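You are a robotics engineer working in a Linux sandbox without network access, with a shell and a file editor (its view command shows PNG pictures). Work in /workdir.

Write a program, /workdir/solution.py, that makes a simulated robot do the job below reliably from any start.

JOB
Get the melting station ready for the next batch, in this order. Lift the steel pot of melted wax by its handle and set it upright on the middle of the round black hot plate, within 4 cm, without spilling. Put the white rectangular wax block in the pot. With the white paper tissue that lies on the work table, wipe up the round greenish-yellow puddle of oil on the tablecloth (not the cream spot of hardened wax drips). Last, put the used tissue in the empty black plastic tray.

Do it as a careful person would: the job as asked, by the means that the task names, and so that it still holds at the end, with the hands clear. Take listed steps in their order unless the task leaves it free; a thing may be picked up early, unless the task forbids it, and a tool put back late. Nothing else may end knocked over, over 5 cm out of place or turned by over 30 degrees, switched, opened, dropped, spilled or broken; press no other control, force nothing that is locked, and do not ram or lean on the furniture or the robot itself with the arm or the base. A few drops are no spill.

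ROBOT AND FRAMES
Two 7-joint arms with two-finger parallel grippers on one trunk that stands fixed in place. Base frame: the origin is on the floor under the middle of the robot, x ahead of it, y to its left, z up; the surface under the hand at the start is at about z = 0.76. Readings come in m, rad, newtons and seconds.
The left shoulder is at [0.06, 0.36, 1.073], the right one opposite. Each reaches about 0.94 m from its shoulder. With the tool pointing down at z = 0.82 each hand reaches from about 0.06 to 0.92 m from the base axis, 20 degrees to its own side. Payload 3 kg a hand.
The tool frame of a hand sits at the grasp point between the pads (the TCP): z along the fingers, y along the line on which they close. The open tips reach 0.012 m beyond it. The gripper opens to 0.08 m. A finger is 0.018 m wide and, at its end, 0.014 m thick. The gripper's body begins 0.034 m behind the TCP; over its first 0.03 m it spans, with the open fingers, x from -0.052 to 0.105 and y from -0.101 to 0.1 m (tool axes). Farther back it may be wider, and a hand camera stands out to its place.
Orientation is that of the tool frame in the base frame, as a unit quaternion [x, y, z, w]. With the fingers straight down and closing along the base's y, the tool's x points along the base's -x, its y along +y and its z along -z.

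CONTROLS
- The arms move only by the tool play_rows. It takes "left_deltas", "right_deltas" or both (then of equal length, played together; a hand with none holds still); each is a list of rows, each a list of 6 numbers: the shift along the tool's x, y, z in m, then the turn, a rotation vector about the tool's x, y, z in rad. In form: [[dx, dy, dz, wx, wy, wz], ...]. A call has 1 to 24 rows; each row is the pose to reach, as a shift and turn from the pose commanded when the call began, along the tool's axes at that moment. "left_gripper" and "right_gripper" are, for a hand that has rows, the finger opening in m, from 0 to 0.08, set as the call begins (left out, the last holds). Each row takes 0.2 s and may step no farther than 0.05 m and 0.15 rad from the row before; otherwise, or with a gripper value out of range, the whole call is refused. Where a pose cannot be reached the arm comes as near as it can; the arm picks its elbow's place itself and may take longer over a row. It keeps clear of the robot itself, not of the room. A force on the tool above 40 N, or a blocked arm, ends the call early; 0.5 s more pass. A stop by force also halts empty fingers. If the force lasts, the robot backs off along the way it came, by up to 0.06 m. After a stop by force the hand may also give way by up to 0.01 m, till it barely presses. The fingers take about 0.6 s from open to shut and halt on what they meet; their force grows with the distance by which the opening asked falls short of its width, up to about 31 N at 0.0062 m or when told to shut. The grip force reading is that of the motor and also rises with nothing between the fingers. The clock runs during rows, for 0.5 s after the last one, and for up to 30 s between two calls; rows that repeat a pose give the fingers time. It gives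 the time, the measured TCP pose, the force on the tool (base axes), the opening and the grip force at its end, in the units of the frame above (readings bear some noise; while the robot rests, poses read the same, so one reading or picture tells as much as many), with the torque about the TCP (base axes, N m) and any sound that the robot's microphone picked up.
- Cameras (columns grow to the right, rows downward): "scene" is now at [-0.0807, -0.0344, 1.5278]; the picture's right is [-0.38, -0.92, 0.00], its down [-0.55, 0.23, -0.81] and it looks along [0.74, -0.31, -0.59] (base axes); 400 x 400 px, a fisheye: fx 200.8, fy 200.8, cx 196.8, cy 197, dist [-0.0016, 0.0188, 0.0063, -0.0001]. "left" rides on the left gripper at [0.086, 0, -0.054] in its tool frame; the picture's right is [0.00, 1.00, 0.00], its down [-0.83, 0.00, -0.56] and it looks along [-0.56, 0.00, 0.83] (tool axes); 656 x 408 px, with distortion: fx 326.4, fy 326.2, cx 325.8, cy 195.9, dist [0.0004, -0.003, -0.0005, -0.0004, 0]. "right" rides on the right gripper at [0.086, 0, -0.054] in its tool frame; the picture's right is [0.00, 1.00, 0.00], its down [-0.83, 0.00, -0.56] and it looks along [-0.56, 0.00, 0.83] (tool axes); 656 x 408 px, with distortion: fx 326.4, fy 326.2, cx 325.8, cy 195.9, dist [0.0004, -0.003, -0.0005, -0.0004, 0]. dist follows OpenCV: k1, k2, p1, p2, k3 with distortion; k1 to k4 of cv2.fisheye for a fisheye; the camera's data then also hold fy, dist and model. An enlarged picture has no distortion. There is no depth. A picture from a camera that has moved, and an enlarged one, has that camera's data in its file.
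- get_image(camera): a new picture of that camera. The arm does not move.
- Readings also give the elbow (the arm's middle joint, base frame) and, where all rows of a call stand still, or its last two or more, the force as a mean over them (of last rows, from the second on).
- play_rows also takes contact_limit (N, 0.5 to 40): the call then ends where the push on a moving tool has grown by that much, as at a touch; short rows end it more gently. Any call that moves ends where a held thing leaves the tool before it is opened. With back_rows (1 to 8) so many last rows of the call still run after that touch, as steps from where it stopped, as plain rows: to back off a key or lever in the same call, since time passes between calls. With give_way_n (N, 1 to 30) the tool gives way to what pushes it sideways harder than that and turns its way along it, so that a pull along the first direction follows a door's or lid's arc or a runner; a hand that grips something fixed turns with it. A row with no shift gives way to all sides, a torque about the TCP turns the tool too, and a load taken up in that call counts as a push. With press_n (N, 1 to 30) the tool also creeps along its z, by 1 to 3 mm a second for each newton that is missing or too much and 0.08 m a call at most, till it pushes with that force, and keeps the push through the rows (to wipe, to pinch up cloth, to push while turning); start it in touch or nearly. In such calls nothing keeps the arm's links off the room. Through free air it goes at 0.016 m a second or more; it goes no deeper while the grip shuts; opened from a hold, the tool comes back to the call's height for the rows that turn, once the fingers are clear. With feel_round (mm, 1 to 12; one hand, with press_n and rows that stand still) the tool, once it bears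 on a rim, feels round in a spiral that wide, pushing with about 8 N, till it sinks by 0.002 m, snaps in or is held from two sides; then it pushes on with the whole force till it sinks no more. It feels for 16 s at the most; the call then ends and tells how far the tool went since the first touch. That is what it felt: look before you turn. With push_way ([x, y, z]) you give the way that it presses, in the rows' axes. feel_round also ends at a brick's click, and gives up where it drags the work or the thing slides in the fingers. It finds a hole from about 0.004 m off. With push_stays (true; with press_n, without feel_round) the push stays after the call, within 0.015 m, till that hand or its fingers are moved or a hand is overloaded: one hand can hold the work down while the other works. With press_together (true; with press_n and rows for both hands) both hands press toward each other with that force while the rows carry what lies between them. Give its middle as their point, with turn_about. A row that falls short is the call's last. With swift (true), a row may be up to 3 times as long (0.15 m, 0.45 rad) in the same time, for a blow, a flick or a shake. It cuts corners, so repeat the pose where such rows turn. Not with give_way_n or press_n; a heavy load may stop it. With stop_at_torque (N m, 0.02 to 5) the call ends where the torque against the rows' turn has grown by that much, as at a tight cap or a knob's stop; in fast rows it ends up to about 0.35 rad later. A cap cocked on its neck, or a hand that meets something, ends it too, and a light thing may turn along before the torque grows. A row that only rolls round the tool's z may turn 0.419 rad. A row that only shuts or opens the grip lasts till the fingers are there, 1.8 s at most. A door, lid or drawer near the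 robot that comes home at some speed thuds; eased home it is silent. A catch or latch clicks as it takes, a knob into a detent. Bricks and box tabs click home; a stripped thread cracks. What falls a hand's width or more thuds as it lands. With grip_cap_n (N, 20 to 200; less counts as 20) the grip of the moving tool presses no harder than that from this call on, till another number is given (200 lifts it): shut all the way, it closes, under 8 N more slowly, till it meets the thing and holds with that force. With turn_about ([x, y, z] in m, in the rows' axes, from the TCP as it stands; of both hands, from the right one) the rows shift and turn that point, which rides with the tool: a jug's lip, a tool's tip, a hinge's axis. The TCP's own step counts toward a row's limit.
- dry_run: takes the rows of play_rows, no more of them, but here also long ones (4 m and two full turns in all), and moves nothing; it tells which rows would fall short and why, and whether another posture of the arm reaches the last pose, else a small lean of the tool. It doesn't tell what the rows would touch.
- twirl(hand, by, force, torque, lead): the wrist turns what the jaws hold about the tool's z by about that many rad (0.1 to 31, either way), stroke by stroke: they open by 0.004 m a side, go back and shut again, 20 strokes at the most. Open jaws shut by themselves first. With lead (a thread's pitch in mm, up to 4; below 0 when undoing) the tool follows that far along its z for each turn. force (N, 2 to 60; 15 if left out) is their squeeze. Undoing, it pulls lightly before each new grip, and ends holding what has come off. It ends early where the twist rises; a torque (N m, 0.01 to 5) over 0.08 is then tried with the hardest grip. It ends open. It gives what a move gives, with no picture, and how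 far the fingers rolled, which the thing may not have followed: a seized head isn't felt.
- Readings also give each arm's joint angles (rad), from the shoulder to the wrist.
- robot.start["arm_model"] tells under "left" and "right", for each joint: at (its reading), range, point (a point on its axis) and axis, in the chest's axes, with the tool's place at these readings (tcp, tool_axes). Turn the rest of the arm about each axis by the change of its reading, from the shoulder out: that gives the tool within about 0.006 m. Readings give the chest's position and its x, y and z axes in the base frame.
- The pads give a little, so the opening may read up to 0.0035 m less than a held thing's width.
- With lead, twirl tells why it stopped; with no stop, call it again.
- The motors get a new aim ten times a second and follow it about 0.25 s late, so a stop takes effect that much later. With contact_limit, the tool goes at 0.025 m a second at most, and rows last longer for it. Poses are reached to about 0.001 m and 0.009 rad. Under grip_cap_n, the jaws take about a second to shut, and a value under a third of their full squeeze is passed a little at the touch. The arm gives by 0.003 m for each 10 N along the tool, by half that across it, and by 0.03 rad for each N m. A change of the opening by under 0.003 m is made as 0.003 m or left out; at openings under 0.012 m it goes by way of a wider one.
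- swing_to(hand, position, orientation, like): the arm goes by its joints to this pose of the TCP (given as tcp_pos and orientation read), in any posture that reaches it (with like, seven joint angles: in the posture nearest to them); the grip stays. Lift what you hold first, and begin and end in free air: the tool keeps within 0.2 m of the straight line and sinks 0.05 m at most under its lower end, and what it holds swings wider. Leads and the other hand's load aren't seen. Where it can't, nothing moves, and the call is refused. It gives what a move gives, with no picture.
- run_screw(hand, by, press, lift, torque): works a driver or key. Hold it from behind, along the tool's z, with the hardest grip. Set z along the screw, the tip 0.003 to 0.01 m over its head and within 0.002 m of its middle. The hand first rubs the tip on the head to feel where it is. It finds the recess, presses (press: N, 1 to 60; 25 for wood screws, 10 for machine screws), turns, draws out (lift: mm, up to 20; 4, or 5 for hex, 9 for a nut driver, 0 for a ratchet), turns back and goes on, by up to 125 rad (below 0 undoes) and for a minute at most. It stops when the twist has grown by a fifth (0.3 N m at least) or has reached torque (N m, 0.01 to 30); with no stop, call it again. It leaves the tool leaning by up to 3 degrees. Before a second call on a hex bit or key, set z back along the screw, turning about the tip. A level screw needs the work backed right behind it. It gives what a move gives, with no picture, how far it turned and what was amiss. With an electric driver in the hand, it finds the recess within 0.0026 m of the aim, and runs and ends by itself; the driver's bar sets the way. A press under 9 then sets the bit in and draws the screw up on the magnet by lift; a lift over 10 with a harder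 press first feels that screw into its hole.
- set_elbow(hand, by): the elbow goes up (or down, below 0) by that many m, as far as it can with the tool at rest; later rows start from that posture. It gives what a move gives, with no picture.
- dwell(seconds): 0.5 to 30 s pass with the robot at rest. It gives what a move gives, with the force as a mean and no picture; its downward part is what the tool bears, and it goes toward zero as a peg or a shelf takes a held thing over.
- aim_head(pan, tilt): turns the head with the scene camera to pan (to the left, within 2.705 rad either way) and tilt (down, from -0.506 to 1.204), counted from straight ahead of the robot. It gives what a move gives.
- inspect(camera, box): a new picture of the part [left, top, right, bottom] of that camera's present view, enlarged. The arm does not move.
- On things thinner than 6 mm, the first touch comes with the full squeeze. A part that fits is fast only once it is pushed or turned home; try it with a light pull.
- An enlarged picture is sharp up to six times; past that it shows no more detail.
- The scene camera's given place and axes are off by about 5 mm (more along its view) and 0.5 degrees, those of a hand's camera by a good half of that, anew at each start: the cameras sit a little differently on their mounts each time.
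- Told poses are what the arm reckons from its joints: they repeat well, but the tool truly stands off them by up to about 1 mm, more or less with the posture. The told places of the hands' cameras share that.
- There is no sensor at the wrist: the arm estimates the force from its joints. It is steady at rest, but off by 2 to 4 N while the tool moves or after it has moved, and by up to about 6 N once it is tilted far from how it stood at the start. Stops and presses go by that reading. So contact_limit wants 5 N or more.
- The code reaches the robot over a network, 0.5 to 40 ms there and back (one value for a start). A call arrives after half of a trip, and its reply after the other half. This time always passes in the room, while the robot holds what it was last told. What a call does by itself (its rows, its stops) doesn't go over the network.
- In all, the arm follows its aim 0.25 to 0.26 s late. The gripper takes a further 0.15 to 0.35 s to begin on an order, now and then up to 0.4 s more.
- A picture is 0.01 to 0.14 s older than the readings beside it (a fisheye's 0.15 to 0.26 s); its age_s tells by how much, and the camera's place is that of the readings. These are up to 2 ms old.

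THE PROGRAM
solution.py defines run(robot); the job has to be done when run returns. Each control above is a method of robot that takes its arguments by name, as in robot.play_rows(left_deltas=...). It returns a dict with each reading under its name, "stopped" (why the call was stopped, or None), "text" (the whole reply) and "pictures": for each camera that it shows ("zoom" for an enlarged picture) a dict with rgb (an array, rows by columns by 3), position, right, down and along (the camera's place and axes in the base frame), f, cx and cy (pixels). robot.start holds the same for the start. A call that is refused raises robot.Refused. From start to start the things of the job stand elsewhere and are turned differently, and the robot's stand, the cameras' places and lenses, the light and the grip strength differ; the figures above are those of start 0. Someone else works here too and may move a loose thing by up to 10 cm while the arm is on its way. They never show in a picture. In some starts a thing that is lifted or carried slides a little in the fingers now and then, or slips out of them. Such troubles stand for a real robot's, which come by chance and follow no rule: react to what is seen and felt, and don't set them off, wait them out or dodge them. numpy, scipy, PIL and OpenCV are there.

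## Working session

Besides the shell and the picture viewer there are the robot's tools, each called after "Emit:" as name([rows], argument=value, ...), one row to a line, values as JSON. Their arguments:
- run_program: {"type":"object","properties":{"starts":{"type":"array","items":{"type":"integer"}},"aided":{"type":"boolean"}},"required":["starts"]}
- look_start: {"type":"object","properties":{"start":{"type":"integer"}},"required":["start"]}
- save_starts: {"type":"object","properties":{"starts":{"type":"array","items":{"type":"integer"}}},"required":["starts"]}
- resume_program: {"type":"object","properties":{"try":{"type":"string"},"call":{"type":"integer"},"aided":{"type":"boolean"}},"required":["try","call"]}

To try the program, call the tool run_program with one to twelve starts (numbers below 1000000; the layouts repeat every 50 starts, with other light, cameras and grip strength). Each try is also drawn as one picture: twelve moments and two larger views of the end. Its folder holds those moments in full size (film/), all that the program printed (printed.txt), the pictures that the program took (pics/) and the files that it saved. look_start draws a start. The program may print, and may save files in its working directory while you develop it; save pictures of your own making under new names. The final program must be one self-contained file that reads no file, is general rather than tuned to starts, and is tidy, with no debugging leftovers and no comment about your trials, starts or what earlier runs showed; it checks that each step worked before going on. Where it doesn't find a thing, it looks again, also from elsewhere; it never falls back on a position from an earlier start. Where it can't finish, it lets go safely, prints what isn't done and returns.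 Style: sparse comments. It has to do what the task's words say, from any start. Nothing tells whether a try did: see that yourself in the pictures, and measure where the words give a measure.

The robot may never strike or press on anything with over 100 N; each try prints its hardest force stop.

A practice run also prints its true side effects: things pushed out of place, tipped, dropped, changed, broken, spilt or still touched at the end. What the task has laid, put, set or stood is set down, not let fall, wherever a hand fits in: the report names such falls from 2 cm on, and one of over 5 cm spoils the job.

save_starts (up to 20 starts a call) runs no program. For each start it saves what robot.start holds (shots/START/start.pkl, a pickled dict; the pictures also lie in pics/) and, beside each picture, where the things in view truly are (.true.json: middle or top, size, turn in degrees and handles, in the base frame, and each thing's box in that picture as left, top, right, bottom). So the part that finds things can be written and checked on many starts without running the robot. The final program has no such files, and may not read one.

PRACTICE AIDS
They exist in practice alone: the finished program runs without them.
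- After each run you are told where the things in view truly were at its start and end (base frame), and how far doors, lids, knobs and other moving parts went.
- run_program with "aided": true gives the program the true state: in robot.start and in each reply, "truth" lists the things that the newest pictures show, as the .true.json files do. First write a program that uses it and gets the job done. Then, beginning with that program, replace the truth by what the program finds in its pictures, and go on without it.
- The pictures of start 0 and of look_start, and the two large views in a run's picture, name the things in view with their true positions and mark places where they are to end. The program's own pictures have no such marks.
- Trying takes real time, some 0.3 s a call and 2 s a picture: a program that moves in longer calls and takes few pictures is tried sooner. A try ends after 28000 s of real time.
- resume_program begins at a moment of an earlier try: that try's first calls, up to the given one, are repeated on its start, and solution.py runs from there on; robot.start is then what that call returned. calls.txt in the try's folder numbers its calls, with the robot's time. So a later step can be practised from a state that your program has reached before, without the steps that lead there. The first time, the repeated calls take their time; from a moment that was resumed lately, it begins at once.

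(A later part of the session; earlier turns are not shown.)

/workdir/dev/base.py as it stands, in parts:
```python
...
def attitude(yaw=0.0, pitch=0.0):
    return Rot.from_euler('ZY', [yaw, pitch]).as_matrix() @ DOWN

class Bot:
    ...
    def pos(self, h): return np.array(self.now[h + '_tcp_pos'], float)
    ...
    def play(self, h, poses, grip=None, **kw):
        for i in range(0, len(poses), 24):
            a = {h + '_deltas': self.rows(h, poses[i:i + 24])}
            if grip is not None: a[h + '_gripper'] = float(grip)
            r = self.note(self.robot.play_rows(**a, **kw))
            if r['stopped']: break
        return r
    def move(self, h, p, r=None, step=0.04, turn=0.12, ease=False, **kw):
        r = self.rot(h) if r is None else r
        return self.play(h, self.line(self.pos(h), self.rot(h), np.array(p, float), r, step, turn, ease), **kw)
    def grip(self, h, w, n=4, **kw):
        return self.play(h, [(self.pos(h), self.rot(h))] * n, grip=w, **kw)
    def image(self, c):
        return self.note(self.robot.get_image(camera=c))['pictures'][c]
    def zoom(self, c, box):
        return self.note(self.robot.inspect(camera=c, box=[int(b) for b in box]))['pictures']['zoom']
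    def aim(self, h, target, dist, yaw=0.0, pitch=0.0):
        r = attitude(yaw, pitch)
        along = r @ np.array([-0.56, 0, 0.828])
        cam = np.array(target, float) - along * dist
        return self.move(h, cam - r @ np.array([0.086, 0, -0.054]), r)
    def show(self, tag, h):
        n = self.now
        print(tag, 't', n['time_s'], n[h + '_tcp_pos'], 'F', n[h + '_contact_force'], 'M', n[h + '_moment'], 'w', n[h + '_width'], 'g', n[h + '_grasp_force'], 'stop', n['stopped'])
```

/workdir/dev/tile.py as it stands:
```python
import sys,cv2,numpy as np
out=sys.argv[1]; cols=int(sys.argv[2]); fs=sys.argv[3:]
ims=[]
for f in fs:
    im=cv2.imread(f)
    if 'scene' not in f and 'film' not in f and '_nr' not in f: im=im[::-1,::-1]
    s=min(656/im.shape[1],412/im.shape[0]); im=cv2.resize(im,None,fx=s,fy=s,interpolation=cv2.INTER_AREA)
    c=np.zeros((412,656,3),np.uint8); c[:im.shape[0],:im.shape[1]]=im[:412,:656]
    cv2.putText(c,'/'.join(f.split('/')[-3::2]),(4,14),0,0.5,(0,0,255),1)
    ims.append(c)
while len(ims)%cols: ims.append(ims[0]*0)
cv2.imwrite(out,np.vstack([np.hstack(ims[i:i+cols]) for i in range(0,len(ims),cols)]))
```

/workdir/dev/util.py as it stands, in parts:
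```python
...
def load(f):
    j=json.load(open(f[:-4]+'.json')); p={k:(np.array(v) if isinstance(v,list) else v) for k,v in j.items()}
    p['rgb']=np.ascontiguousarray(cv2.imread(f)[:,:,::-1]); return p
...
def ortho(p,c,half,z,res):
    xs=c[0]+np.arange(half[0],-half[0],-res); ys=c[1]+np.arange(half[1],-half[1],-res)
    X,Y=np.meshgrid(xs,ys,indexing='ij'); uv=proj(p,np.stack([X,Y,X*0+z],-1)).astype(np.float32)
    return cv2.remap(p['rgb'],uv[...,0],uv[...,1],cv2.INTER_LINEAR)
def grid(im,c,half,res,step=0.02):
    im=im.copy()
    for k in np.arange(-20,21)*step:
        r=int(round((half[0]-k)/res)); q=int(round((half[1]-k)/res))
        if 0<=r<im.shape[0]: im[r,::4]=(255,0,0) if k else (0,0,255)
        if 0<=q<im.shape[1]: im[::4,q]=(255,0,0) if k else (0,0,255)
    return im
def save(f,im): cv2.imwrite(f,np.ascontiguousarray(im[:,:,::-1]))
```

```bash
cd /workdir; R=$(ls -d runs/* | tail -1); cat $R/printed.txt; ls $R/pics/*.png | xargs -n1 basename | tr '\n' ' '
```

```text
===== 0.148 0 0
down t 7.2 [0.4326, 0.0901, 0.8198] F [-0.3, 0.5, 2.0] M [-0.07, -0.08, 0.04] w 0.06 g 0.0 stop None
[0.394, 0.265, 0.206, 2.524, -0.15, 0.365, 0.735]
grip t 9.1 [0.4319, 0.0907, 0.8196] F [-0.1, 0.8, 0.8] M [0.04, -0.07, -0.03] w 0.0265 g 30.8 stop None
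    melting pot {'centre': [0.53, 0.09, 0.792], 'yaw': -90.0, 'tilt': 0, 'foot_top_z': [0.76, 0.825], 'handles': [[0.445, 0.09, 0.819]]}
lift1 t 11.3 [0.4321, 0.0898, 0.8552] F [-0.9, -0.4, -1.7] M [-0.16, -0.15, -0.17] w 0.0265 g 31.2 stop None
    melting pot {'centre': [0.522, 0.089, 0.808], 'yaw': -90.0, 'tilt': 11, 'foot_top_z': [0.748, 0.867], 'handles': [[0.444, 0.09, 0.85]]}
dwell t 14.9 [0.4322, 0.0898, 0.8553] F [-1.4, -0.2, -1.1] M [-0.14, -0.18, -0.17] w 0.0265 g 31.2 stop None
    melting pot {'centre': [0.523, 0.089, 0.808], 'yaw': -90.0, 'tilt': 11, 'foot_top_z': [0.748, 0.868], 'handles': [[0.444, 0.09, 0.85]]}
    melting pot {'centre': [0.53, 0.09, 0.792], 'yaw': -90.0, 'tilt': 0, 'foot_top_z': [0.76, 0.825], 'handles': [[0.445, 0.09, 0.819]]}
===== 0.088 0 0
down t 22.4 [0.4919, 0.0896, 0.8166] F [-0.4, -0.1, 3.5] M [-0.02, -0.18, 0.04] w 0.0595 g 0.0 stop None
[0.367, 0.367, 0.173, 2.36, -0.157, 0.421, 0.681]
grip t 24.2 [0.4919, 0.0893, 0.8161] F [-0.6, -0.3, 3.6] M [0.01, -0.14, 0.03] w 0.0345 g 31.3 stop None
    melting pot {'centre': [0.53, 0.089, 0.792], 'yaw': -90.0, 'tilt': 0, 'foot_top_z': [0.76, 0.825], 'handles': [[0.445, 0.089, 0.819]]}
lift1 t 26.4 [0.4923, 0.0901, 0.8516] F [-1.0, 0.5, -2.8] M [0.05, -0.16, -0.05] w 0.0345 g 31.0 stop None
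    melting pot {'centre': [0.522, 0.09, 0.819], 'yaw': -90.0, 'tilt': 20, 'foot_top_z': [0.739, 0.899], 'handles': [[0.451, 0.09, 0.873]]}
dwell t 29.9 [0.4923, 0.09, 0.8516] F [-0.9, 1.4, -2.5] M [-0.12, -0.13, 0.04] w 0.0345 g 30.5 stop None
    melting pot {'centre': [0.521, 0.09, 0.819], 'yaw': -90.0, 'tilt': 20, 'foot_top_z': [0.739, 0.899], 'handles': [[0.451, 0.09, 0.873]]}
    melting pot {'centre': [0.53, 0.09, 0.792], 'yaw': -90.0, 'tilt': 0, 'foot_top_z': [0.76, 0.825], 'handles': [[0.446, 0.09, 0.819]]}
===== 0.115 -0.6 1
[4.189, -1.571]
[0.503, -0.115, 0.086, 2.349, 0.01, 0.911, -2.527]
down t 46.7 [0.4657, 0.0901, 0.8186] F [-0.1, 1.8, 1.8] M [-0.19, -0.13, 0.07] w 0.0595 g 0.1 stop None
[0.38, 0.321, 0.173, 2.424, -1.953, 0.365, -0.735]
grip t 48.4 [0.4654, 0.0904, 0.8181] F [-1.7, 2.7, 0.4] M [-0.24, -0.29, 0.0] w 0.0312 g 31.3 stop None
    melting pot {'centre': [0.53, 0.09, 0.792], 'yaw': -90.0, 'tilt': 0, 'foot_top_z': [0.76, 0.825], 'handles': [[0.445, 0.09, 0.819]]}
lift1 t 50.4 [0.464, 0.0898, 0.8529] F [-0.9, 2.0, -2.4] M [-0.12, 0.0, -0.24] w 0.0312 g 30.7 stop None
    melting pot {'centre': [0.528, 0.09, 0.826], 'yaw': -90.0, 'tilt': 2, 'foot_top_z': [0.788, 0.863], 'handles': [[0.444, 0.09, 0.855]]}
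dwell t 54.0 [0.4642, 0.0899, 0.8528] F [-1.0, 2.0, -2.5] M [-0.11, -0.01, -0.24] w 0.0312 g 30.6 stop None
    melting pot {'centre': [0.528, 0.09, 0.826], 'yaw': -90.0, 'tilt': 2, 'foot_top_z': [0.788, 0.863], 'handles': [[0.445, 0.09, 0.855]]}
    melting pot {'centre': [0.531, 0.089, 0.792], 'yaw': -90.0, 'tilt': 0, 'foot_top_z': [0.76, 0.825], 'handles': [[0.446, 0.09, 0.819]]}
===== 0.115 -0.8 1
down t 61.2 [0.4665, 0.0887, 0.8177] F [-1.4, 1.7, 2.7] M [-0.25, -0.12, -0.06] w 0.0602 g 0.1 stop None
[0.426, 0.321, 0.213, 2.468, -2.149, 0.595, -0.482]
grip t 63.1 [0.4662, 0.0887, 0.8177] F [-1.9, 1.4, 1.8] M [-0.2, -0.09, -0.05] w 0.0312 g 31.2 stop None
    melting pot {'centre': [0.528, 0.089, 0.791], 'yaw': -90.0, 'tilt': 4, 'foot_top_z': [0.748, 0.834], 'handles': [[0.442, 0.088, 0.812]]}
lift1 t 65.3 [0.466, 0.0889, 0.8528] F [-0.4, 3.2, -3.9] M [-0.27, -0.12, -0.2] w 0.0312 g 31.0 stop None
    melting pot {'centre': [0.528, 0.089, 0.827], 'yaw': -90.0, 'tilt': 4, 'foot_top_z': [0.783, 0.87], 'handles': [[0.442, 0.089, 0.847]]}
dwell t 68.9 [0.466, 0.0889, 0.8526] F [-0.5, 3.2, -3.9] M [-0.27, -0.14, -0.21] w 0.0312 g 31.2 stop None
    melting pot {'centre': [0.528, 0.089, 0.827], 'yaw': -90.0, 'tilt': 4, 'foot_top_z': [0.783, 0.87], 'handles': [[0.441, 0.089, 0.847]]}
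    melting pot {'centre': [0.53, 0.089, 0.792], 'yaw': -90.0, 'tilt': 0, 'foot_top_z': [0.76, 0.825], 'handles': [[0.446, 0.09, 0.819]]}
000_left.png 000_right.png 000_scene.png 006_right.png 009_right.png 011_left.png 016_left.png 021_right.png 023_right.png 026_left.png 031_left.png 040_right.png 042_right.png 045_left.png 049_left.png 054_right.png 057_right.png 059_left.png 064_left.png 
```

```bash
cd /workdir; P=runs/006_start0/pics; python3 dev/tile.py dev/t.png 2 $P/042_right.png $P/045_left.png $P/057_right.png $P/049_left.png
```

```text
(no output)
```

View /workdir/dev/t.png

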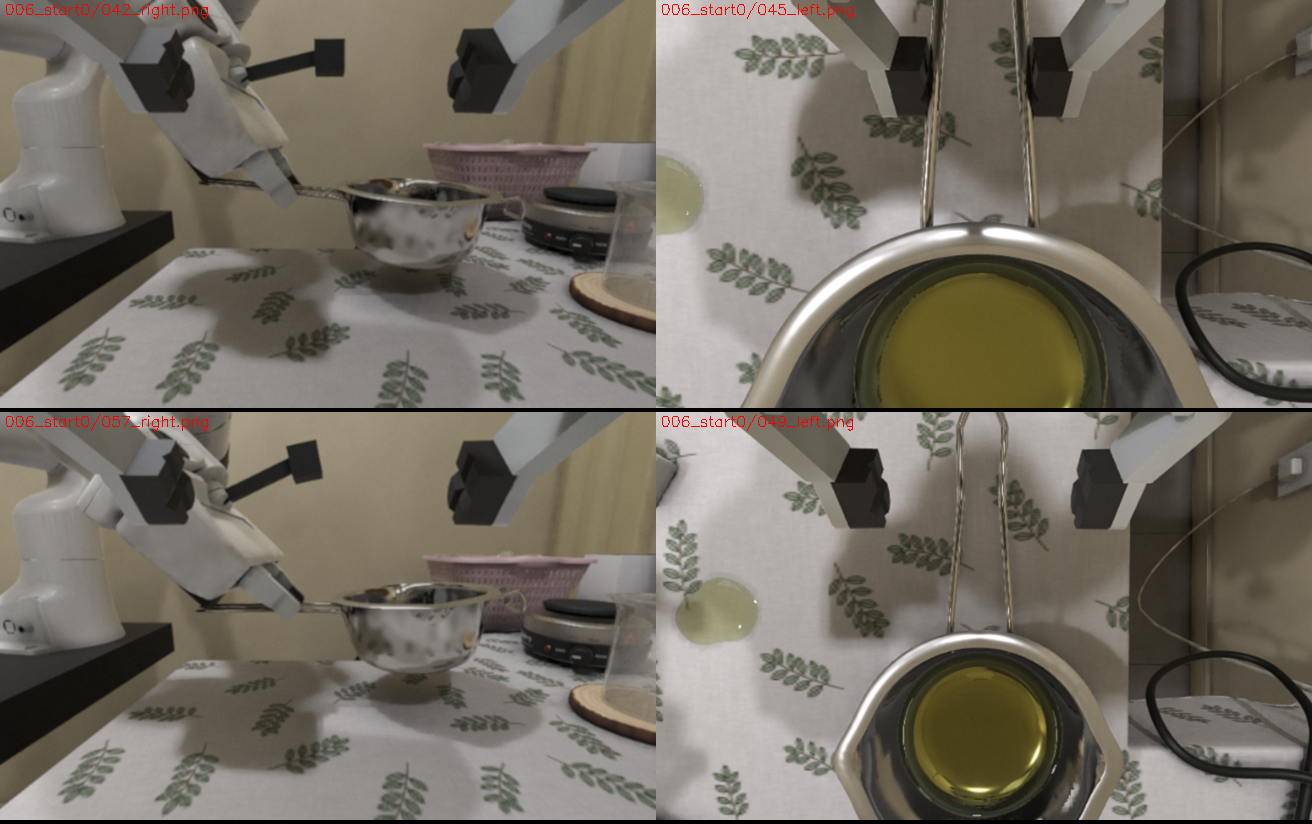

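```bash
cd /workdir; cat >> dev/util.py <<'E'
def ray(p,u,v):
    d=p['right']*(u-p['cx'])/p['f']+p['down']*(v-p['cy'])/p.get('fy',p['f'])+p['along']; return d/np.linalg.norm(d)
def hit(p,u,v,z):
    d=ray(p,u,v); return p['position']+d*(z-p['position'][2])/d[2]
E
python3 - <<'E'
import sys; sys.path.insert(0,'dev')
from util import *
p=load('runs/004_start0/pics/002_left.png')
print(hit(p,655-514,407-245,0.76),hit(p,655-486,407-245,0.76),hit(p,655-543,407-245,0.76))
o=[]
for z in (0.832,0.88,0.90):
    c=(0.82,0.28);h=(0.14,0.16)
    a=ortho(load('runs/004_start0/pics/009_left.png'),c,h,z,0.0007); b=ortho(load('runs/004_start0/pics/000_left.png'),c,h,z,0.0007)
    o.append(grid((a//2+b//2),c,h,0.0007,0.02))
save('dev/t.png',np.hstack(o))
E
```

```text
[ 0.4983223  -0.09879986  0.76      ] [ 0.49835554 -0.07033671  0.76      ] [ 0.49828787 -0.12827647  0.76      ]
```

View /workdir/dev/t.png

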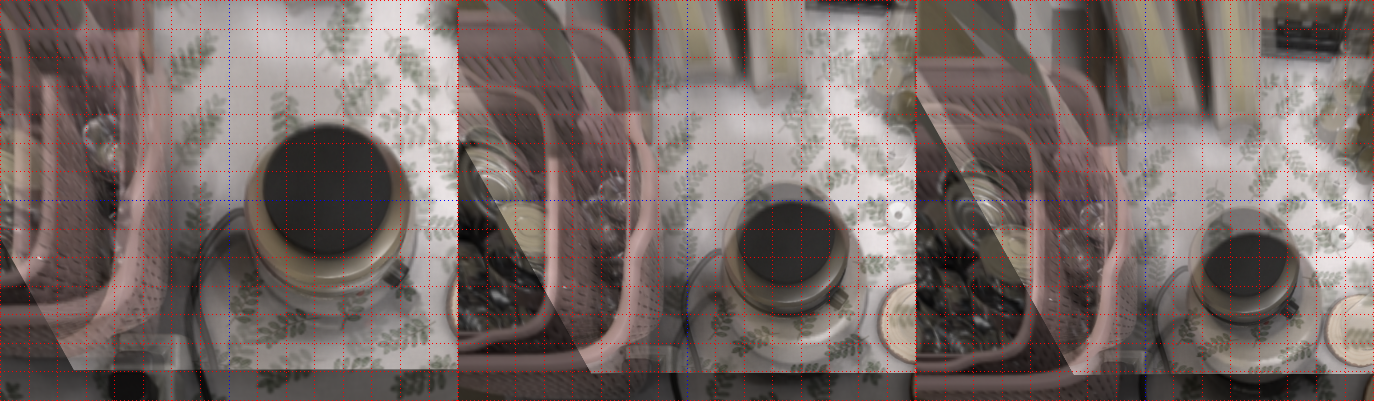

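```bash
cd /workdir; cat > dev/e2.py <<'E'
def tr(b, n, cam='scene'):
    b.image(cam)
    t = b.truth.get(n)
    print('   ', n, {k: v for k, v in t.items() if k not in ('name', 'box', 'size', 'own_corners')})
    return t
FLIP = np.diag([-1.0, -1.0, 1.0])
def att(yaw, lean): return attitude(yaw, -lean) @ FLIP
def run(robot):
    b = Bot(robot)
    T = b.truth
    b.aim('right', [0.72, 0.15, 0.86], 0.36, 1.2, -0.8)
    t = T['melting pot']; yaw = np.radians(t['yaw'] + 90); u = np.array([np.cos(yaw), np.sin(yaw), 0])
    bowl = np.array(t['centre']) + 0.05 * u
    D = 0.105; L = 0.62
    g = bowl - D * u; g[2] = 0.8175
    R = att(yaw, L)
    b.move('left', g + [0, 0, 0.25], attitude(yaw - 1.57))
    b.move('left', g + [0, 0, 0.25], attitude(yaw - 3.1))
    b.move('left', g + [0, 0, 0.08], R, grip=0.06)
    b.move('left', g, R, step=0.02); b.show('down', 'left')
    b.grip('left', 0.0); b.show('grip', 'left')
    b.move('left', g + [0, 0, 0.15], R, step=0.015, ease=True); b.show('lift', 'left'); tr(b, 'melting pot', 'right')
    b.zoom('right', [360, 120, 560, 245])
    hp = np.array(T['hot plate_top']['top'])
    y2 = 0.2; u2 = np.array([np.cos(y2), np.sin(y2), 0]); R = att(y2, L)
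    q = hp - D * u2; q[2] = g[2] + 0.15
    b.move('left', q, R, step=0.02, ease=True); b.show('over', 'left'); tr(b, 'melting pot', 'right')
    b.image('left')
    q[2] = g[2] + 0.072 + 0.012
    b.move('left', q, R, step=0.01, ease=True); b.show('low', 'left'); tr(b, 'melting pot', 'right')
    for k in range(5):
        q[2] -= 0.003
        b.move('left', q, R); b.show('low', 'left')
    tr(b, 'melting pot', 'right')
    b.grip('left', 0.05); b.show('open', 'left')
    b.move('left', q + [0, 0, 0.1], R, step=0.02); b.show('up', 'left')
    tr(b, 'melting pot', 'right'); b.image('left')
    b.move('right', [0.45, -0.45, 1.1], attitude())
    t = T['wax block']; c = np.array(t['centre']); yaw = (np.radians(t['yaw']) + 0.7 + np.pi / 2) % np.pi - np.pi / 2 - 0.7
    print('block yaw', yaw)
    R = att(yaw, 0.0); g = c.copy(); g[2] = 0.778
    b.move('left', g + [0, 0, 0.22], R, grip=0.07); b.image('left'); print(b.now['left_joint angles'])
    b.move('left', g + [0, 0, 0.06], R); b.image('left')
    b.move('left', g, R, step=0.02); b.show('down', 'left'); b.image('left')
    b.grip('left', 0.0); b.show('grip', 'left')
    b.move('left', g + [0, 0, 0.2], R); b.show('lift', 'left'); tr(b, 'wax block', 'left')
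    R = att(0.0, 0.0)
    q = hp.copy(); q[2] = 0.98
    b.move('left', q, R); b.show('over', 'left');  tr(b, 'wax block', 'left')
    b.aim('right', [0.80, 0.2, 0.89], 0.42, 0.9, -0.9)
    q[2] = 0.89
    b.move('left', q, R, step=0.02); b.show('in', 'left');  tr(b, 'wax block', 'left'); b.image('right')
    q[2] = 0.855
    b.move('left', q, R, step=0.002, contact_limit=5); b.show('in', 'left');  tr(b, 'wax block', 'left');  tr(b, 'melting pot', 'right')
    b.zoom('right', [228, 120, 428, 245])
    b.grip('left', 0.046); b.show('open', 'left')
    q[2] = 1.0
    b.move('left', q, R, step=0.02);  tr(b, 'wax block', 'left');  tr(b, 'melting pot', 'right')
E
cat dev/base.py dev/e2.py > solution.py
```

```text
(no output)
```

Emit:
run_program(starts=[0], aided=true)

```text
start 0: the program ran to its end; ended at 65 s after 48 calls; force stops 0; side effects: none; picture: runs/007_start0/film.png
truly, at the start (base frame, m): melting pot middle [0.53, 0.09, 0.792], turned -90.0 degrees; hot plate top [0.83, 0.21, 0.832], turned -90.0 degrees; wax block middle [0.399, -0.159, 0.769], turned -121.0 degrees; paper tissue middle [0.681, -0.114, 0.767], its own corners [[0.685, -0.064, 0.766], [0.681, -0.064, 0.766], [0.681, -0.064, 0.767], [0.685, -0.065, 0.767]], 29% lying open; black plastic tray middle [0.458, -0.322, 0.772], turned -11.0 degrees; power strip switch middle [0.619, 0.362, 0.79], turned to 12.0 degrees (shut -12.0, open 12.0); plastic beaker middle [0.768, 0.045, 0.816], turned -132.0 degrees; hot plate plug middle [0.7, 0.363, 0.79], turned -90.0 degrees; empty tealight tin middle [0.775, 0.406, 0.868], turned -93.0 degrees; empty tealight tin middle [0.801, 0.395, 0.872], turned -80.0 degrees; empty tealight tin middle [0.763, 0.402,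 0.847], turned -74.0 degrees; heat dial middle [0.786, 0.149, 0.782], turned to 0.0 degrees (shut 0.0, open 180.0); hot plate cord middle [0.638, 0.307, 0.749]; power strip middle [0.663, 0.363, 0.774], turned -90.0 degrees; hot plate middle [0.83, 0.21, 0.796], turned -90.0 degrees; empty tealight tin middle [0.753, 0.422, 0.84], turned -91.0 degrees
truly, at the end (base frame, m): melting pot middle [0.781, 0.198, 0.864], turned -79.0 degrees; hot plate top [0.83, 0.21, 0.832], turned -90.0 degrees; wax block middle [0.831, 0.211, 0.845], turned 0.0 degrees; paper tissue middle [0.681, -0.114, 0.767], its own corners [[0.685, -0.064, 0.766], [0.681, -0.064, 0.766], [0.681, -0.064, 0.767], [0.685, -0.065, 0.767]], 29% lying open; black plastic tray middle [0.458, -0.322, 0.772], turned -11.0 degrees; hot plate middle [0.83, 0.21, 0.796], turned -90.0 degrees; empty tealight tin middle [0.801, 0.395, 0.872], turned -80.0 degrees; heat dial middle [0.786, 0.149, 0.782], turned to 0.0 degrees (shut 0.0, open 180.0); empty tealight tin middle [0.829, 0.415, 0.878], turned -76.0 degrees; plastic beaker middle [0.768, 0.045, 0.816], turned -132.0 degrees; empty tealight tin middle [0.775, 0.406, 0.868], turned -93.0 degrees; empty tealight tin middle [0.842, 0.422, 0.871], turned -85.0 degrees; empty tealight tin middle [0.835, 0.402, 0.84], turned -79.0 degrees; empty tealight tin middle [0.763, 0.402, 0.847], turned -74.0 degrees; empty tealight tin middle [0.809, 0.42, 0.858], turned -88.0 degrees; empty tealight tin middle [0.872, 0.373, 0.813], turned -90.0 degrees
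truly, parts that move: power strip switch turns from -12 (shut) to 12 (open) degrees: 12 at the start, 12 to 12 on the way, 12 at the end; heat dial turns from 0 (shut) to 180 (open) degrees: 0 at the start, 0 to 0 on the way, 0 at the end
1.8, 0.6] M [-0.31, 0.32, 0.0] w 0.0328 g 31.4 stop None
low t 29.1 [0.7271, 0.1887, 0.8903] F [0.6, 2.6, 2.7] M [-0.2, 0.11, -0.05] w 0.0328 g 30.8 stop None
low t 29.8 [0.7267, 0.1876, 0.8887] F [-1.0, 1.5, 3.8] M [-0.14, -0.06, 0.04] w 0.0328 g 30.6 stop None
    melting pot {'centre': [0.781, 0.199, 0.864], 'yaw': -79.0, 'tilt': 1, 'foot_top_z': [0.828, 0.9], 'handles': [[0.697, 0.182, 0.889]]}
open t 32.6 [0.7269, 0.1879, 0.8887] F [-0.9, 1.8, 1.2] M [-0.24, -0.07, -0.08] w 0.0498 g 0.2 stop None
up t 34.1 [0.7292, 0.1908, 0.984] F [-0.5, 0.0, -0.6] M [-0.03, -0.21, 0.0] w 0.0498 g 0.0 stop None
    melting pot {'centre': [0.781, 0.199, 0.864], 'yaw': -79.0, 'tilt': 0, 'foot_top_z': [0.832, 0.897], 'handles': [[0.698, 0.182, 0.891]]}
block yaw -2.111848394913139
[-0.141, 1.051, 1.522, 1.803, -1.077, 1.41, -3.644]
down t 44.8 [0.399, -0.1595, 0.7783] F [-2.1, 0.0, 2.0] M [-0.02, -0.24, 0.03] w 0.0698 g 0.0 stop None
grip t 46.8 [0.3989, -0.1589, 0.7781] F [-2.0, 0.4, 1.1] M [-0.07, -0.23, 0.07] w 0.0352 g 31.2 stop None
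lift t 48.4 [0.3997, -0.1583, 0.9786] F [0.9, 0.8, -1.4] M [0.01, -0.01, -0.09] w 0.0352 g 31.1 stop None
    wax block {'centre': [0.4, -0.159, 0.97], 'yaw': -121.0, 'tilt': 0, 'foot_top_z': [0.96, 0.979]}
over t 52.6 [0.8301, 0.2097, 0.9788] F [-1.7, 2.3, -0.4] M [-0.19, -0.39, -0.04] w 0.0352 g 30.8 stop None
    wax block {'centre': [0.831, 0.21, 0.97], 'yaw': 0.0, 'tilt': 0, 'foot_top_z': [0.961, 0.979]}
in t 57.1 [0.8308, 0.2092, 0.8895] F [-0.6, 0.9, 1.5] M [-0.03, -0.14, -0.06] w 0.0352 g 30.8 stop None
    wax block {'centre': [0.832, 0.21, 0.881], 'yaw': 0.0, 'tilt': 1, 'foot_top_z': [0.872, 0.89]}
in t 61.4 [0.8299, 0.211, 0.8592] F [0.2, 1.1, 2.3] M [-0.09, -0.1, -0.08] w 0.0352 g 30.8 stop stopped in row 18 (left hand): the force on the tool changed by as much as was asked; the commanded pose now lies on the row's line, as far along as the tool got
    wax block {'centre': [0.831, 0.211, 0.851], 'yaw': 0.0, 'tilt': 0, 'foot_top_z': [0.842, 0.86]}
    melting pot {'centre': [0.781, 0.198, 0.864], 'yaw': -79.0, 'tilt': 0, 'foot_top_z': [0.832, 0.897], 'handles': [[0.698, 0.182, 0.891]]}
open t 63.1 [0.8299, 0.211, 0.8592] F [0.1, 1.2, 2.4] M [-0.09, -0.11, -0.07] w 0.0462 g 0.1 stop None
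    wax block {'centre': [0.831, 0.211, 0.845], 'yaw': 0.0, 'tilt': 0, 'foot_top_z': [0.836, 0.854]}
    melting pot {'centre': [0.781, 0.198, 0.864], 'yaw': -79.0, 'tilt': 0, 'foot_top_z': [0.832, 0.897], 'handles': [[0.698, 0.182, 0.891]]}
```

```bash
cd /workdir; R=$(ls -d runs/* | tail -1); head -22 $R/printed.txt; ls $R/pics/*.png | xargs -n1 basename | tr '\n' ' '
```

```text
down t 12.6 [0.4748, 0.0903, 0.8181] F [-0.9, 1.8, 1.7] M [-0.18, -0.07, -0.03] w 0.06 g 0.1 stop None
grip t 14.5 [0.4748, 0.0904, 0.818] F [-1.3, 2.3, 1.6] M [-0.2, -0.13, -0.06] w 0.0328 g 31.2 stop None
lift t 18.2 [0.4748, 0.0891, 0.9662] F [-0.1, 0.7, -3.4] M [-0.15, -0.02, -0.14] w 0.0328 g 31.4 stop None
    melting pot {'centre': [0.529, 0.089, 0.94], 'yaw': -90.0, 'tilt': 2, 'foot_top_z': [0.903, 0.976], 'handles': [[0.445, 0.09, 0.969]]}
over t 23.3 [0.7274, 0.1893, 0.9688] F [-0.7, 2.6, -1.8] M [-0.36, 0.03, -0.09] w 0.0328 g 31.3 stop None
    melting pot {'centre': [0.781, 0.2, 0.943], 'yaw': -79.0, 'tilt': 1, 'foot_top_z': [0.907, 0.978], 'handles': [[0.698, 0.184, 0.971]]}
low t 26.1 [0.7266, 0.1891, 0.9013] F [-1.0, 2.1, 0.6] M [-0.2, 0.21, -0.02] w 0.0328 g 31.0 stop None
    melting pot {'centre': [0.78, 0.2, 0.875], 'yaw': -79.0, 'tilt': 2, 'foot_top_z': [0.839, 0.911], 'handles': [[0.697, 0.183, 0.904]]}
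low t 26.9 [0.7275, 0.189, 0.8993] F [-0.9, 2.8, -0.2] M [-0.34, 0.17, -0.04] w 0.0328 g 30.6 stop None
low t 27.6 [0.7267, 0.1895, 0.895] F [0.3, 0.9, 0.1] M [-0.29, 0.24, 0.07] w 0.0328 g 31.2 stop None
low t 28.4 [0.7275, 0.1896, 0.8924] F [0.0, 1.8, 0.6] M [-0.31, 0.32, 0.0] w 0.0328 g 31.4 stop None
low t 29.1 [0.7271, 0.1887, 0.8903] F [0.6, 2.6, 2.7] M [-0.2, 0.11, -0.05] w 0.0328 g 30.8 stop None
low t 29.8 [0.7267, 0.1876, 0.8887] F [-1.0, 1.5, 3.8] M [-0.14, -0.06, 0.04] w 0.0328 g 30.6 stop None
    melting pot {'centre': [0.781, 0.199, 0.864], 'yaw': -79.0, 'tilt': 1, 'foot_top_z': [0.828, 0.9], 'handles': [[0.697, 0.182, 0.889]]}
open t 32.6 [0.7269, 0.1879, 0.8887] F [-0.9, 1.8, 1.2] M [-0.24, -0.07, -0.08] w 0.0498 g 0.2 stop None
up t 34.1 [0.7292, 0.1908, 0.984] F [-0.5, 0.0, -0.6] M [-0.03, -0.21, 0.0] w 0.0498 g 0.0 stop None
    melting pot {'centre': [0.781, 0.199, 0.864], 'yaw': -79.0, 'tilt': 0, 'foot_top_z': [0.832, 0.897], 'handles': [[0.698, 0.182, 0.891]]}
block yaw -2.111848394913139
[-0.141, 1.051, 1.522, 1.803, -1.077, 1.41, -3.644]
down t 44.8 [0.399, -0.1595, 0.7783] F [-2.1, 0.0, 2.0] M [-0.02, -0.24, 0.03] w 0.0698 g 0.0 stop None
grip t 46.8 [0.3989, -0.1589, 0.7781] F [-2.0, 0.4, 1.1] M [-0.07, -0.23, 0.07] w 0.0352 g 31.2 stop None
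lift t 48.4 [0.3997, -0.1583, 0.9786] F [0.9, 0.8, -1.4] M [0.01, -0.01, -0.09] w 0.0352 g 31.1 stop None
000_left.png 000_right.png 000_scene.png 011_right.png 012_zoom.png 015_right.png 016_left.png 018_right.png 025_right.png 029_right.png 030_left.png 034_left.png 036_left.png 038_left.png 042_left.png 044_left.png 048_left.png 049_right.png 052_left.png 053_right.png 054_zoom.png 057_left.png 058_right.png 
```

```bash
cd /workdir; P=runs/007_start0/pics; python3 dev/tile.py dev/t.png 3 $P/025_right.png $P/016_left.png $P/030_left.png $P/036_left.png $P/042_left.png $P/052_left.png $P/053_right.png $P/054_zoom.png $P/057_left.png
```

```text
(no output)
```

View /workdir/dev/t.png

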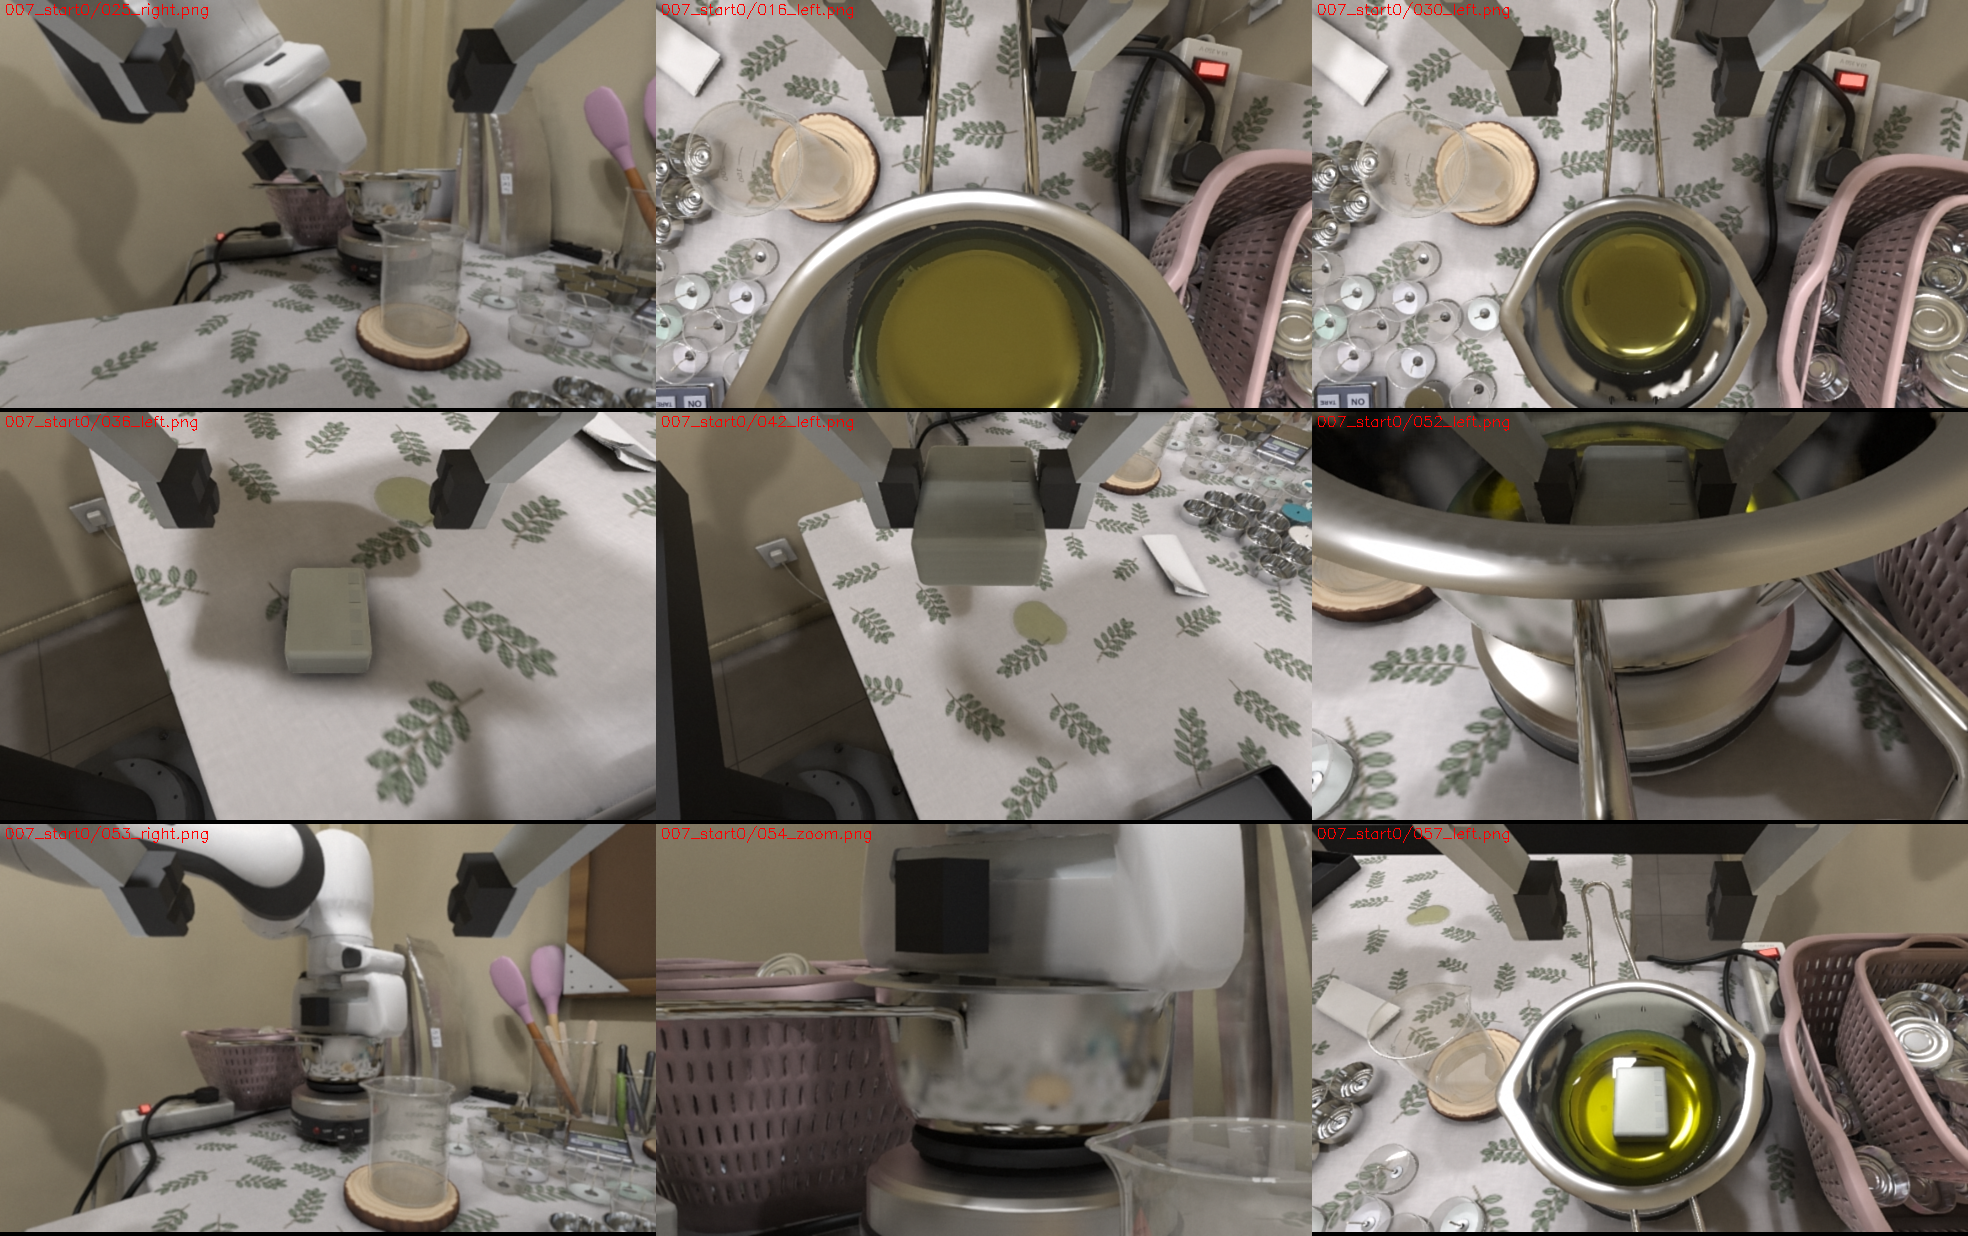

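```bash
cd /workdir; cat > dev/e3.py <<'E'
def tr(b, n, cam='scene'):
    b.image(cam)
    t = b.truth.get(n)
    print('   ', n, {k: v for k, v in t.items() if k not in ('name', 'box', 'size', 'own_corners')})
    return t
FLIP = np.diag([-1.0, -1.0, 1.0])
def att(yaw, lean): return attitude(yaw, -lean) @ FLIP
def run(robot):
    b = Bot(robot)
    T = b.truth
    b.move('left', [0.6, 0.3, 1.1], att(0, 0))
    b.move('left', [0.55, 0.3, 1.1], attitude(-1.57))
    b.move('left', [0.55, 0.3, 1.1], attitude(-1.2))
    b.aim('left', [0.58, -0.11, 0.78], 0.36, -1.4, -0.6)
    c = np.array([0.681, -0.115, 0.772]); R = attitude(np.radians(63.4))
    b.move('right', c + [0, 0, 0.25], R, grip=0.062)
    b.move('right', c + [0, 0, 0.06], R); tr(b, 'paper tissue', 'right')
    b.move('right', c + [0, 0, 0.012], R, step=0.02); b.show('near', 'right')
    b.move('right', c + [0, 0, -0.008], R, step=0.002, contact_limit=5); b.show('touch', 'right')
    z0 = b.pos('right')[2]
    tr(b, 'paper tissue', 'right')
    b.grip('right', 0.0); b.show('grip', 'right'); tr(b, 'paper tissue', 'right')
    b.move('right', c + [0, 0, 0.05], R, step=0.02); b.show('lift', 'right'); tr(b, 'paper tissue', 'right')
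    p = np.array([0.498, -0.099, z0]); 
    b.move('right', p + [0, 0, 0.05], R); b.image('right'); b.image('left'); b.zoom('left', [378, 130, 578, 260])
    b.move('right', p + [0, 0, 0.012], R, step=0.02)
    b.move('right', p + [0, 0, -0.008], R, step=0.002, contact_limit=5); b.show('touch', 'right'); tr(b, 'paper tissue', 'right')
    b.zoom('left', [378, 130, 578, 260])
    b.move('right', p + [0, 0, 0.08], R, step=0.02); tr(b, 'paper tissue', 'right')
    b.move('right', p + [0, 0, 0.012], R, step=0.02)
    b.move('right', p + [0, 0, -0.008], R, step=0.002, contact_limit=5); b.show('touch', 'right')
    p0 = b.pos('right'); y = R[:, 1]
    b.play('right', [(p0 + y * s, R) for s in [0.01, 0.02, 0.03, 0.04, 0.03, 0.02, 0.01, 0, -0.01, -0.02, -0.03, -0.04, -0.03, -0.02, -0.01, 0]], press_n=4); b.show('wipe', 'right')
    b.move('right', p + [0, 0, 0.08], R, step=0.02); tr(b, 'paper tissue', 'right')
    b.zoom('left', [378, 130, 578, 260])
E
cat dev/base.py dev/e3.py > solution.py
```

```text
(no output)
```

Emit:
resume_program(try="runs/007_start0", call=48, aided=true)

```text
start 0: the program ran to its end; ended at 100 s after 30 calls; force stops 1, the hardest at 47 N; side effects: tissue is still touched; tissue was laid on the spill, not wiped over it; picture: runs/008_start0/film.png
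truly, at the start (base frame, m): melting pot middle [0.53, 0.09, 0.792], turned -90.0 degrees; hot plate top [0.83, 0.21, 0.832], turned -90.0 degrees; wax block middle [0.399, -0.159, 0.769], turned -121.0 degrees; paper tissue middle [0.681, -0.114, 0.767], its own corners [[0.685, -0.064, 0.766], [0.681, -0.064, 0.766], [0.681, -0.064, 0.767], [0.685, -0.065, 0.767]], 29% lying open; black plastic tray middle [0.458, -0.322, 0.772], turned -11.0 degrees; power strip switch middle [0.619, 0.362, 0.79], turned to 12.0 degrees (shut -12.0, open 12.0); plastic beaker middle [0.768, 0.045, 0.816], turned -132.0 degrees; hot plate plug middle [0.7, 0.363, 0.79], turned -90.0 degrees; empty tealight tin middle [0.775, 0.406, 0.868], turned -93.0 degrees; empty tealight tin middle [0.801, 0.395, 0.872], turned -80.0 degrees; empty tealight tin middle [0.763, 0.402, 0.847], turned -74.0 degrees; heat dial middle [0.786, 0.149, 0.782], turned to 0.0 degrees (shut 0.0, open 180.0); hot plate cord middle [0.638, 0.307, 0.749]; power strip middle [0.663, 0.363, 0.774], turned -90.0 degrees; hot plate middle [0.83, 0.21, 0.796], turned -90.0 degrees; empty tealight tin middle [0.753, 0.422, 0.84], turned -91.0 degrees
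truly, at the end (base frame, m): melting pot middle [0.781, 0.198, 0.864], turned -79.0 degrees; paper tissue middle [0.499, -0.098, 0.852], its own corners [[0.513, -0.055, 0.84], [0.513, -0.056, 0.841], [0.512, -0.056, 0.843], [0.509, -0.055, 0.852]], 9% lying open; black plastic tray middle [0.458, -0.322, 0.772], turned -11.0 degrees; plastic beaker middle [0.768, 0.045, 0.816], turned -132.0 degrees; hot plate cord middle [0.638, 0.307, 0.749]; wood slice coaster middle [0.764, 0.049, 0.765], turned -50.0 degrees; wicked tealight tin middle [0.775, -0.068, 0.77], turned 126.0 degrees; wicked tealight tin middle [0.767, -0.181, 0.77], turned 4.0 degrees; wicked tealight tin middle [0.794, -0.103, 0.77], turned -57.0 degrees; power strip middle [0.663, 0.363, 0.774], turned -90.0 degrees; wicked tealight tin middle [0.798, -0.143, 0.771], turned -157.0 degrees; hot plate middle [0.83, 0.21, 0.796], turned -90.0 degrees; wicked tealight tin middle [0.814, -0.068, 0.77], turned 172.0 degrees; wicked tealight tin middle [0.806, -0.181, 0.77], turned 17.0 degrees; fringed coaster middle [0.718, -0.334, 0.762], turned -90.0 degrees; wicked tealight tin middle [0.835, -0.13, 0.771], turned -70.0 degrees
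truly, parts that move: power strip switch turns from -12 (shut) to 12 (open) degrees: 12 at the start, 12 to 12 on the way, 12 at the end; heat dial turns from 0 (shut) to 180 (open) degrees: 0 at the start, 0 to 0 on the way, 0 at the end
8, 0.784] F [-0.2, 0.9, -0.4] M [-0.11, 0.18, 0.08] w 0.062 g 0.0 stop None
touch t 81.4 [0.682, -0.1151, 0.7719] F [2.4, 2.6, -0.7] M [-0.36, 0.26, -0.16] w 0.062 g 0.0 stop stopped in row 10 (right hand): the force on the tool changed by as much as was asked; the commanded pose now lies on the row's line, as far along as the tool got
    paper tissue {'centre': [0.681, -0.114, 0.767], 'corners': [[0.723, -0.083, 0.763], [0.681, -0.064, 0.766], [0.642, -0.148, 0.769], [0.678, -0.167, 0.76]], 'top_z': 0.781, 'lies_open': 0.29}
grip t 83.4 [0.6804, -0.115, 0.7719] F [2.8, 2.0, -1.6] M [-0.25, 0.17, 0.12] w 0.0027 g 31.2 stop None
    paper tissue {'centre': [0.681, -0.114, 0.772], 'corners': [[0.707, -0.077, 0.767], [0.69, -0.07, 0.772], [0.647, -0.147, 0.771], [0.67, -0.16, 0.767]], 'top_z': 0.786, 'lies_open': 0.09}
lift t 84.6 [0.6807, -0.115, 0.8218] F [0.9, 1.3, -1.2] M [-0.32, 0.12, 0.04] w 0.0027 g 30.6 stop None
    paper tissue {'centre': [0.681, -0.114, 0.822], 'corners': [[0.707, -0.077, 0.817], [0.691, -0.07, 0.822], [0.647, -0.147, 0.821], [0.67, -0.16, 0.817]], 'top_z': 0.836, 'lies_open': 0.09}
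touch t 90.1 [0.4978, -0.0992, 0.7719] F [0.8, 0.8, -1.0] M [0.01, 0.16, -0.05] w 0.0027 g 31.1 stop stopped in row 8 (right hand): the force on the tool changed by as much as was asked; the commanded pose now lies on the row's line, as far along as the tool got
    paper tissue {'centre': [0.498, -0.098, 0.772], 'corners': [[0.524, -0.061, 0.767], [0.508, -0.054, 0.772], [0.465, -0.132, 0.772], [0.487, -0.145, 0.767]], 'top_z': 0.786, 'lies_open': 0.09}
    paper tissue {'centre': [0.498, -0.098, 0.852], 'corners': [[0.524, -0.061, 0.848], [0.507, -0.054, 0.853], [0.464, -0.131, 0.852], [0.487, -0.144, 0.848]], 'top_z': 0.866, 'lies_open': 0.09}
touch t 96.1 [0.4968, -0.0998, 0.7721] F [0.5, 1.9, -1.4] M [-0.26, 0.03, 0.0] w 0.0027 g 31.2 stop stopped in row 8 (right hand): the force on the tool changed by as much as was asked; the commanded pose now lies on the row's line, as far along as the tool got
wipe t 98.1 [0.4782, -0.0888, 0.7722] F [-0.1, 2.5, 0.0] M [-0.13, 0.23, 0.16] w 0.0027 g 30.9 stop stopped in row 8 (right hand): the force on the tool passed its limit at 47 N (the readings are from after the stop); the commanded pose is now the measured one
    paper tissue {'centre': [0.499, -0.098, 0.852], 'corners': [[0.525, -0.061, 0.847], [0.509, -0.054, 0.852], [0.466, -0.133, 0.851], [0.488, -0.145, 0.847]], 'top_z': 0.866, 'lies_open': 0.09}
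```

```bash
cd /workdir; R=$(ls -d runs/* | tail -1); echo $R; head -8 $R/printed.txt; ls $R/pics/*.png | xargs -n1 basename | tr '\n' ' '
```

```text
runs/008_start0
    paper tissue {'centre': [0.681, -0.114, 0.767], 'corners': [[0.723, -0.083, 0.763], [0.681, -0.064, 0.766], [0.642, -0.148, 0.769], [0.678, -0.167, 0.76]], 'top_z': 0.781, 'lies_open': 0.29}
near t 78.9 [0.681, -0.1158, 0.784] F [-0.2, 0.9, -0.4] M [-0.11, 0.18, 0.08] w 0.062 g 0.0 stop None
touch t 81.4 [0.682, -0.1151, 0.7719] F [2.4, 2.6, -0.7] M [-0.36, 0.26, -0.16] w 0.062 g 0.0 stop stopped in row 10 (right hand): the force on the tool changed by as much as was asked; the commanded pose now lies on the row's line, as far along as the tool got
    paper tissue {'centre': [0.681, -0.114, 0.767], 'corners': [[0.723, -0.083, 0.763], [0.681, -0.064, 0.766], [0.642, -0.148, 0.769], [0.678, -0.167, 0.76]], 'top_z': 0.781, 'lies_open': 0.29}
grip t 83.4 [0.6804, -0.115, 0.7719] F [2.8, 2.0, -1.6] M [-0.25, 0.17, 0.12] w 0.0027 g 31.2 stop None
    paper tissue {'centre': [0.681, -0.114, 0.772], 'corners': [[0.707, -0.077, 0.767], [0.69, -0.07, 0.772], [0.647, -0.147, 0.771], [0.67, -0.16, 0.767]], 'top_z': 0.786, 'lies_open': 0.09}
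lift t 84.6 [0.6807, -0.115, 0.8218] F [0.9, 1.3, -1.2] M [-0.32, 0.12, 0.04] w 0.0027 g 30.6 stop None
    paper tissue {'centre': [0.681, -0.114, 0.822], 'corners': [[0.707, -0.077, 0.817], [0.691, -0.07, 0.822], [0.647, -0.147, 0.821], [0.67, -0.16, 0.817]], 'top_z': 0.836, 'lies_open': 0.09}
059_right.png 068_right.png 072_right.png 074_right.png 076_right.png 079_right.png 080_left.png 081_zoom.png 084_right.png 085_zoom.png 087_right.png 094_right.png 095_zoom.png 
```

```bash
cd /workdir; ls runs; P=runs/008_start0/pics; python3 dev/tile.py dev/t.png 3 $P/068_right.png $P/072_right.png $P/074_right.png $P/079_right.png $P/081_zoom.png $P/085_zoom.png $P/087_right.png $P/094_right.png $P/095_zoom.png
```

```text
003_start2
004_start0
005_start0
006_start0
007_start0
008_start0
```

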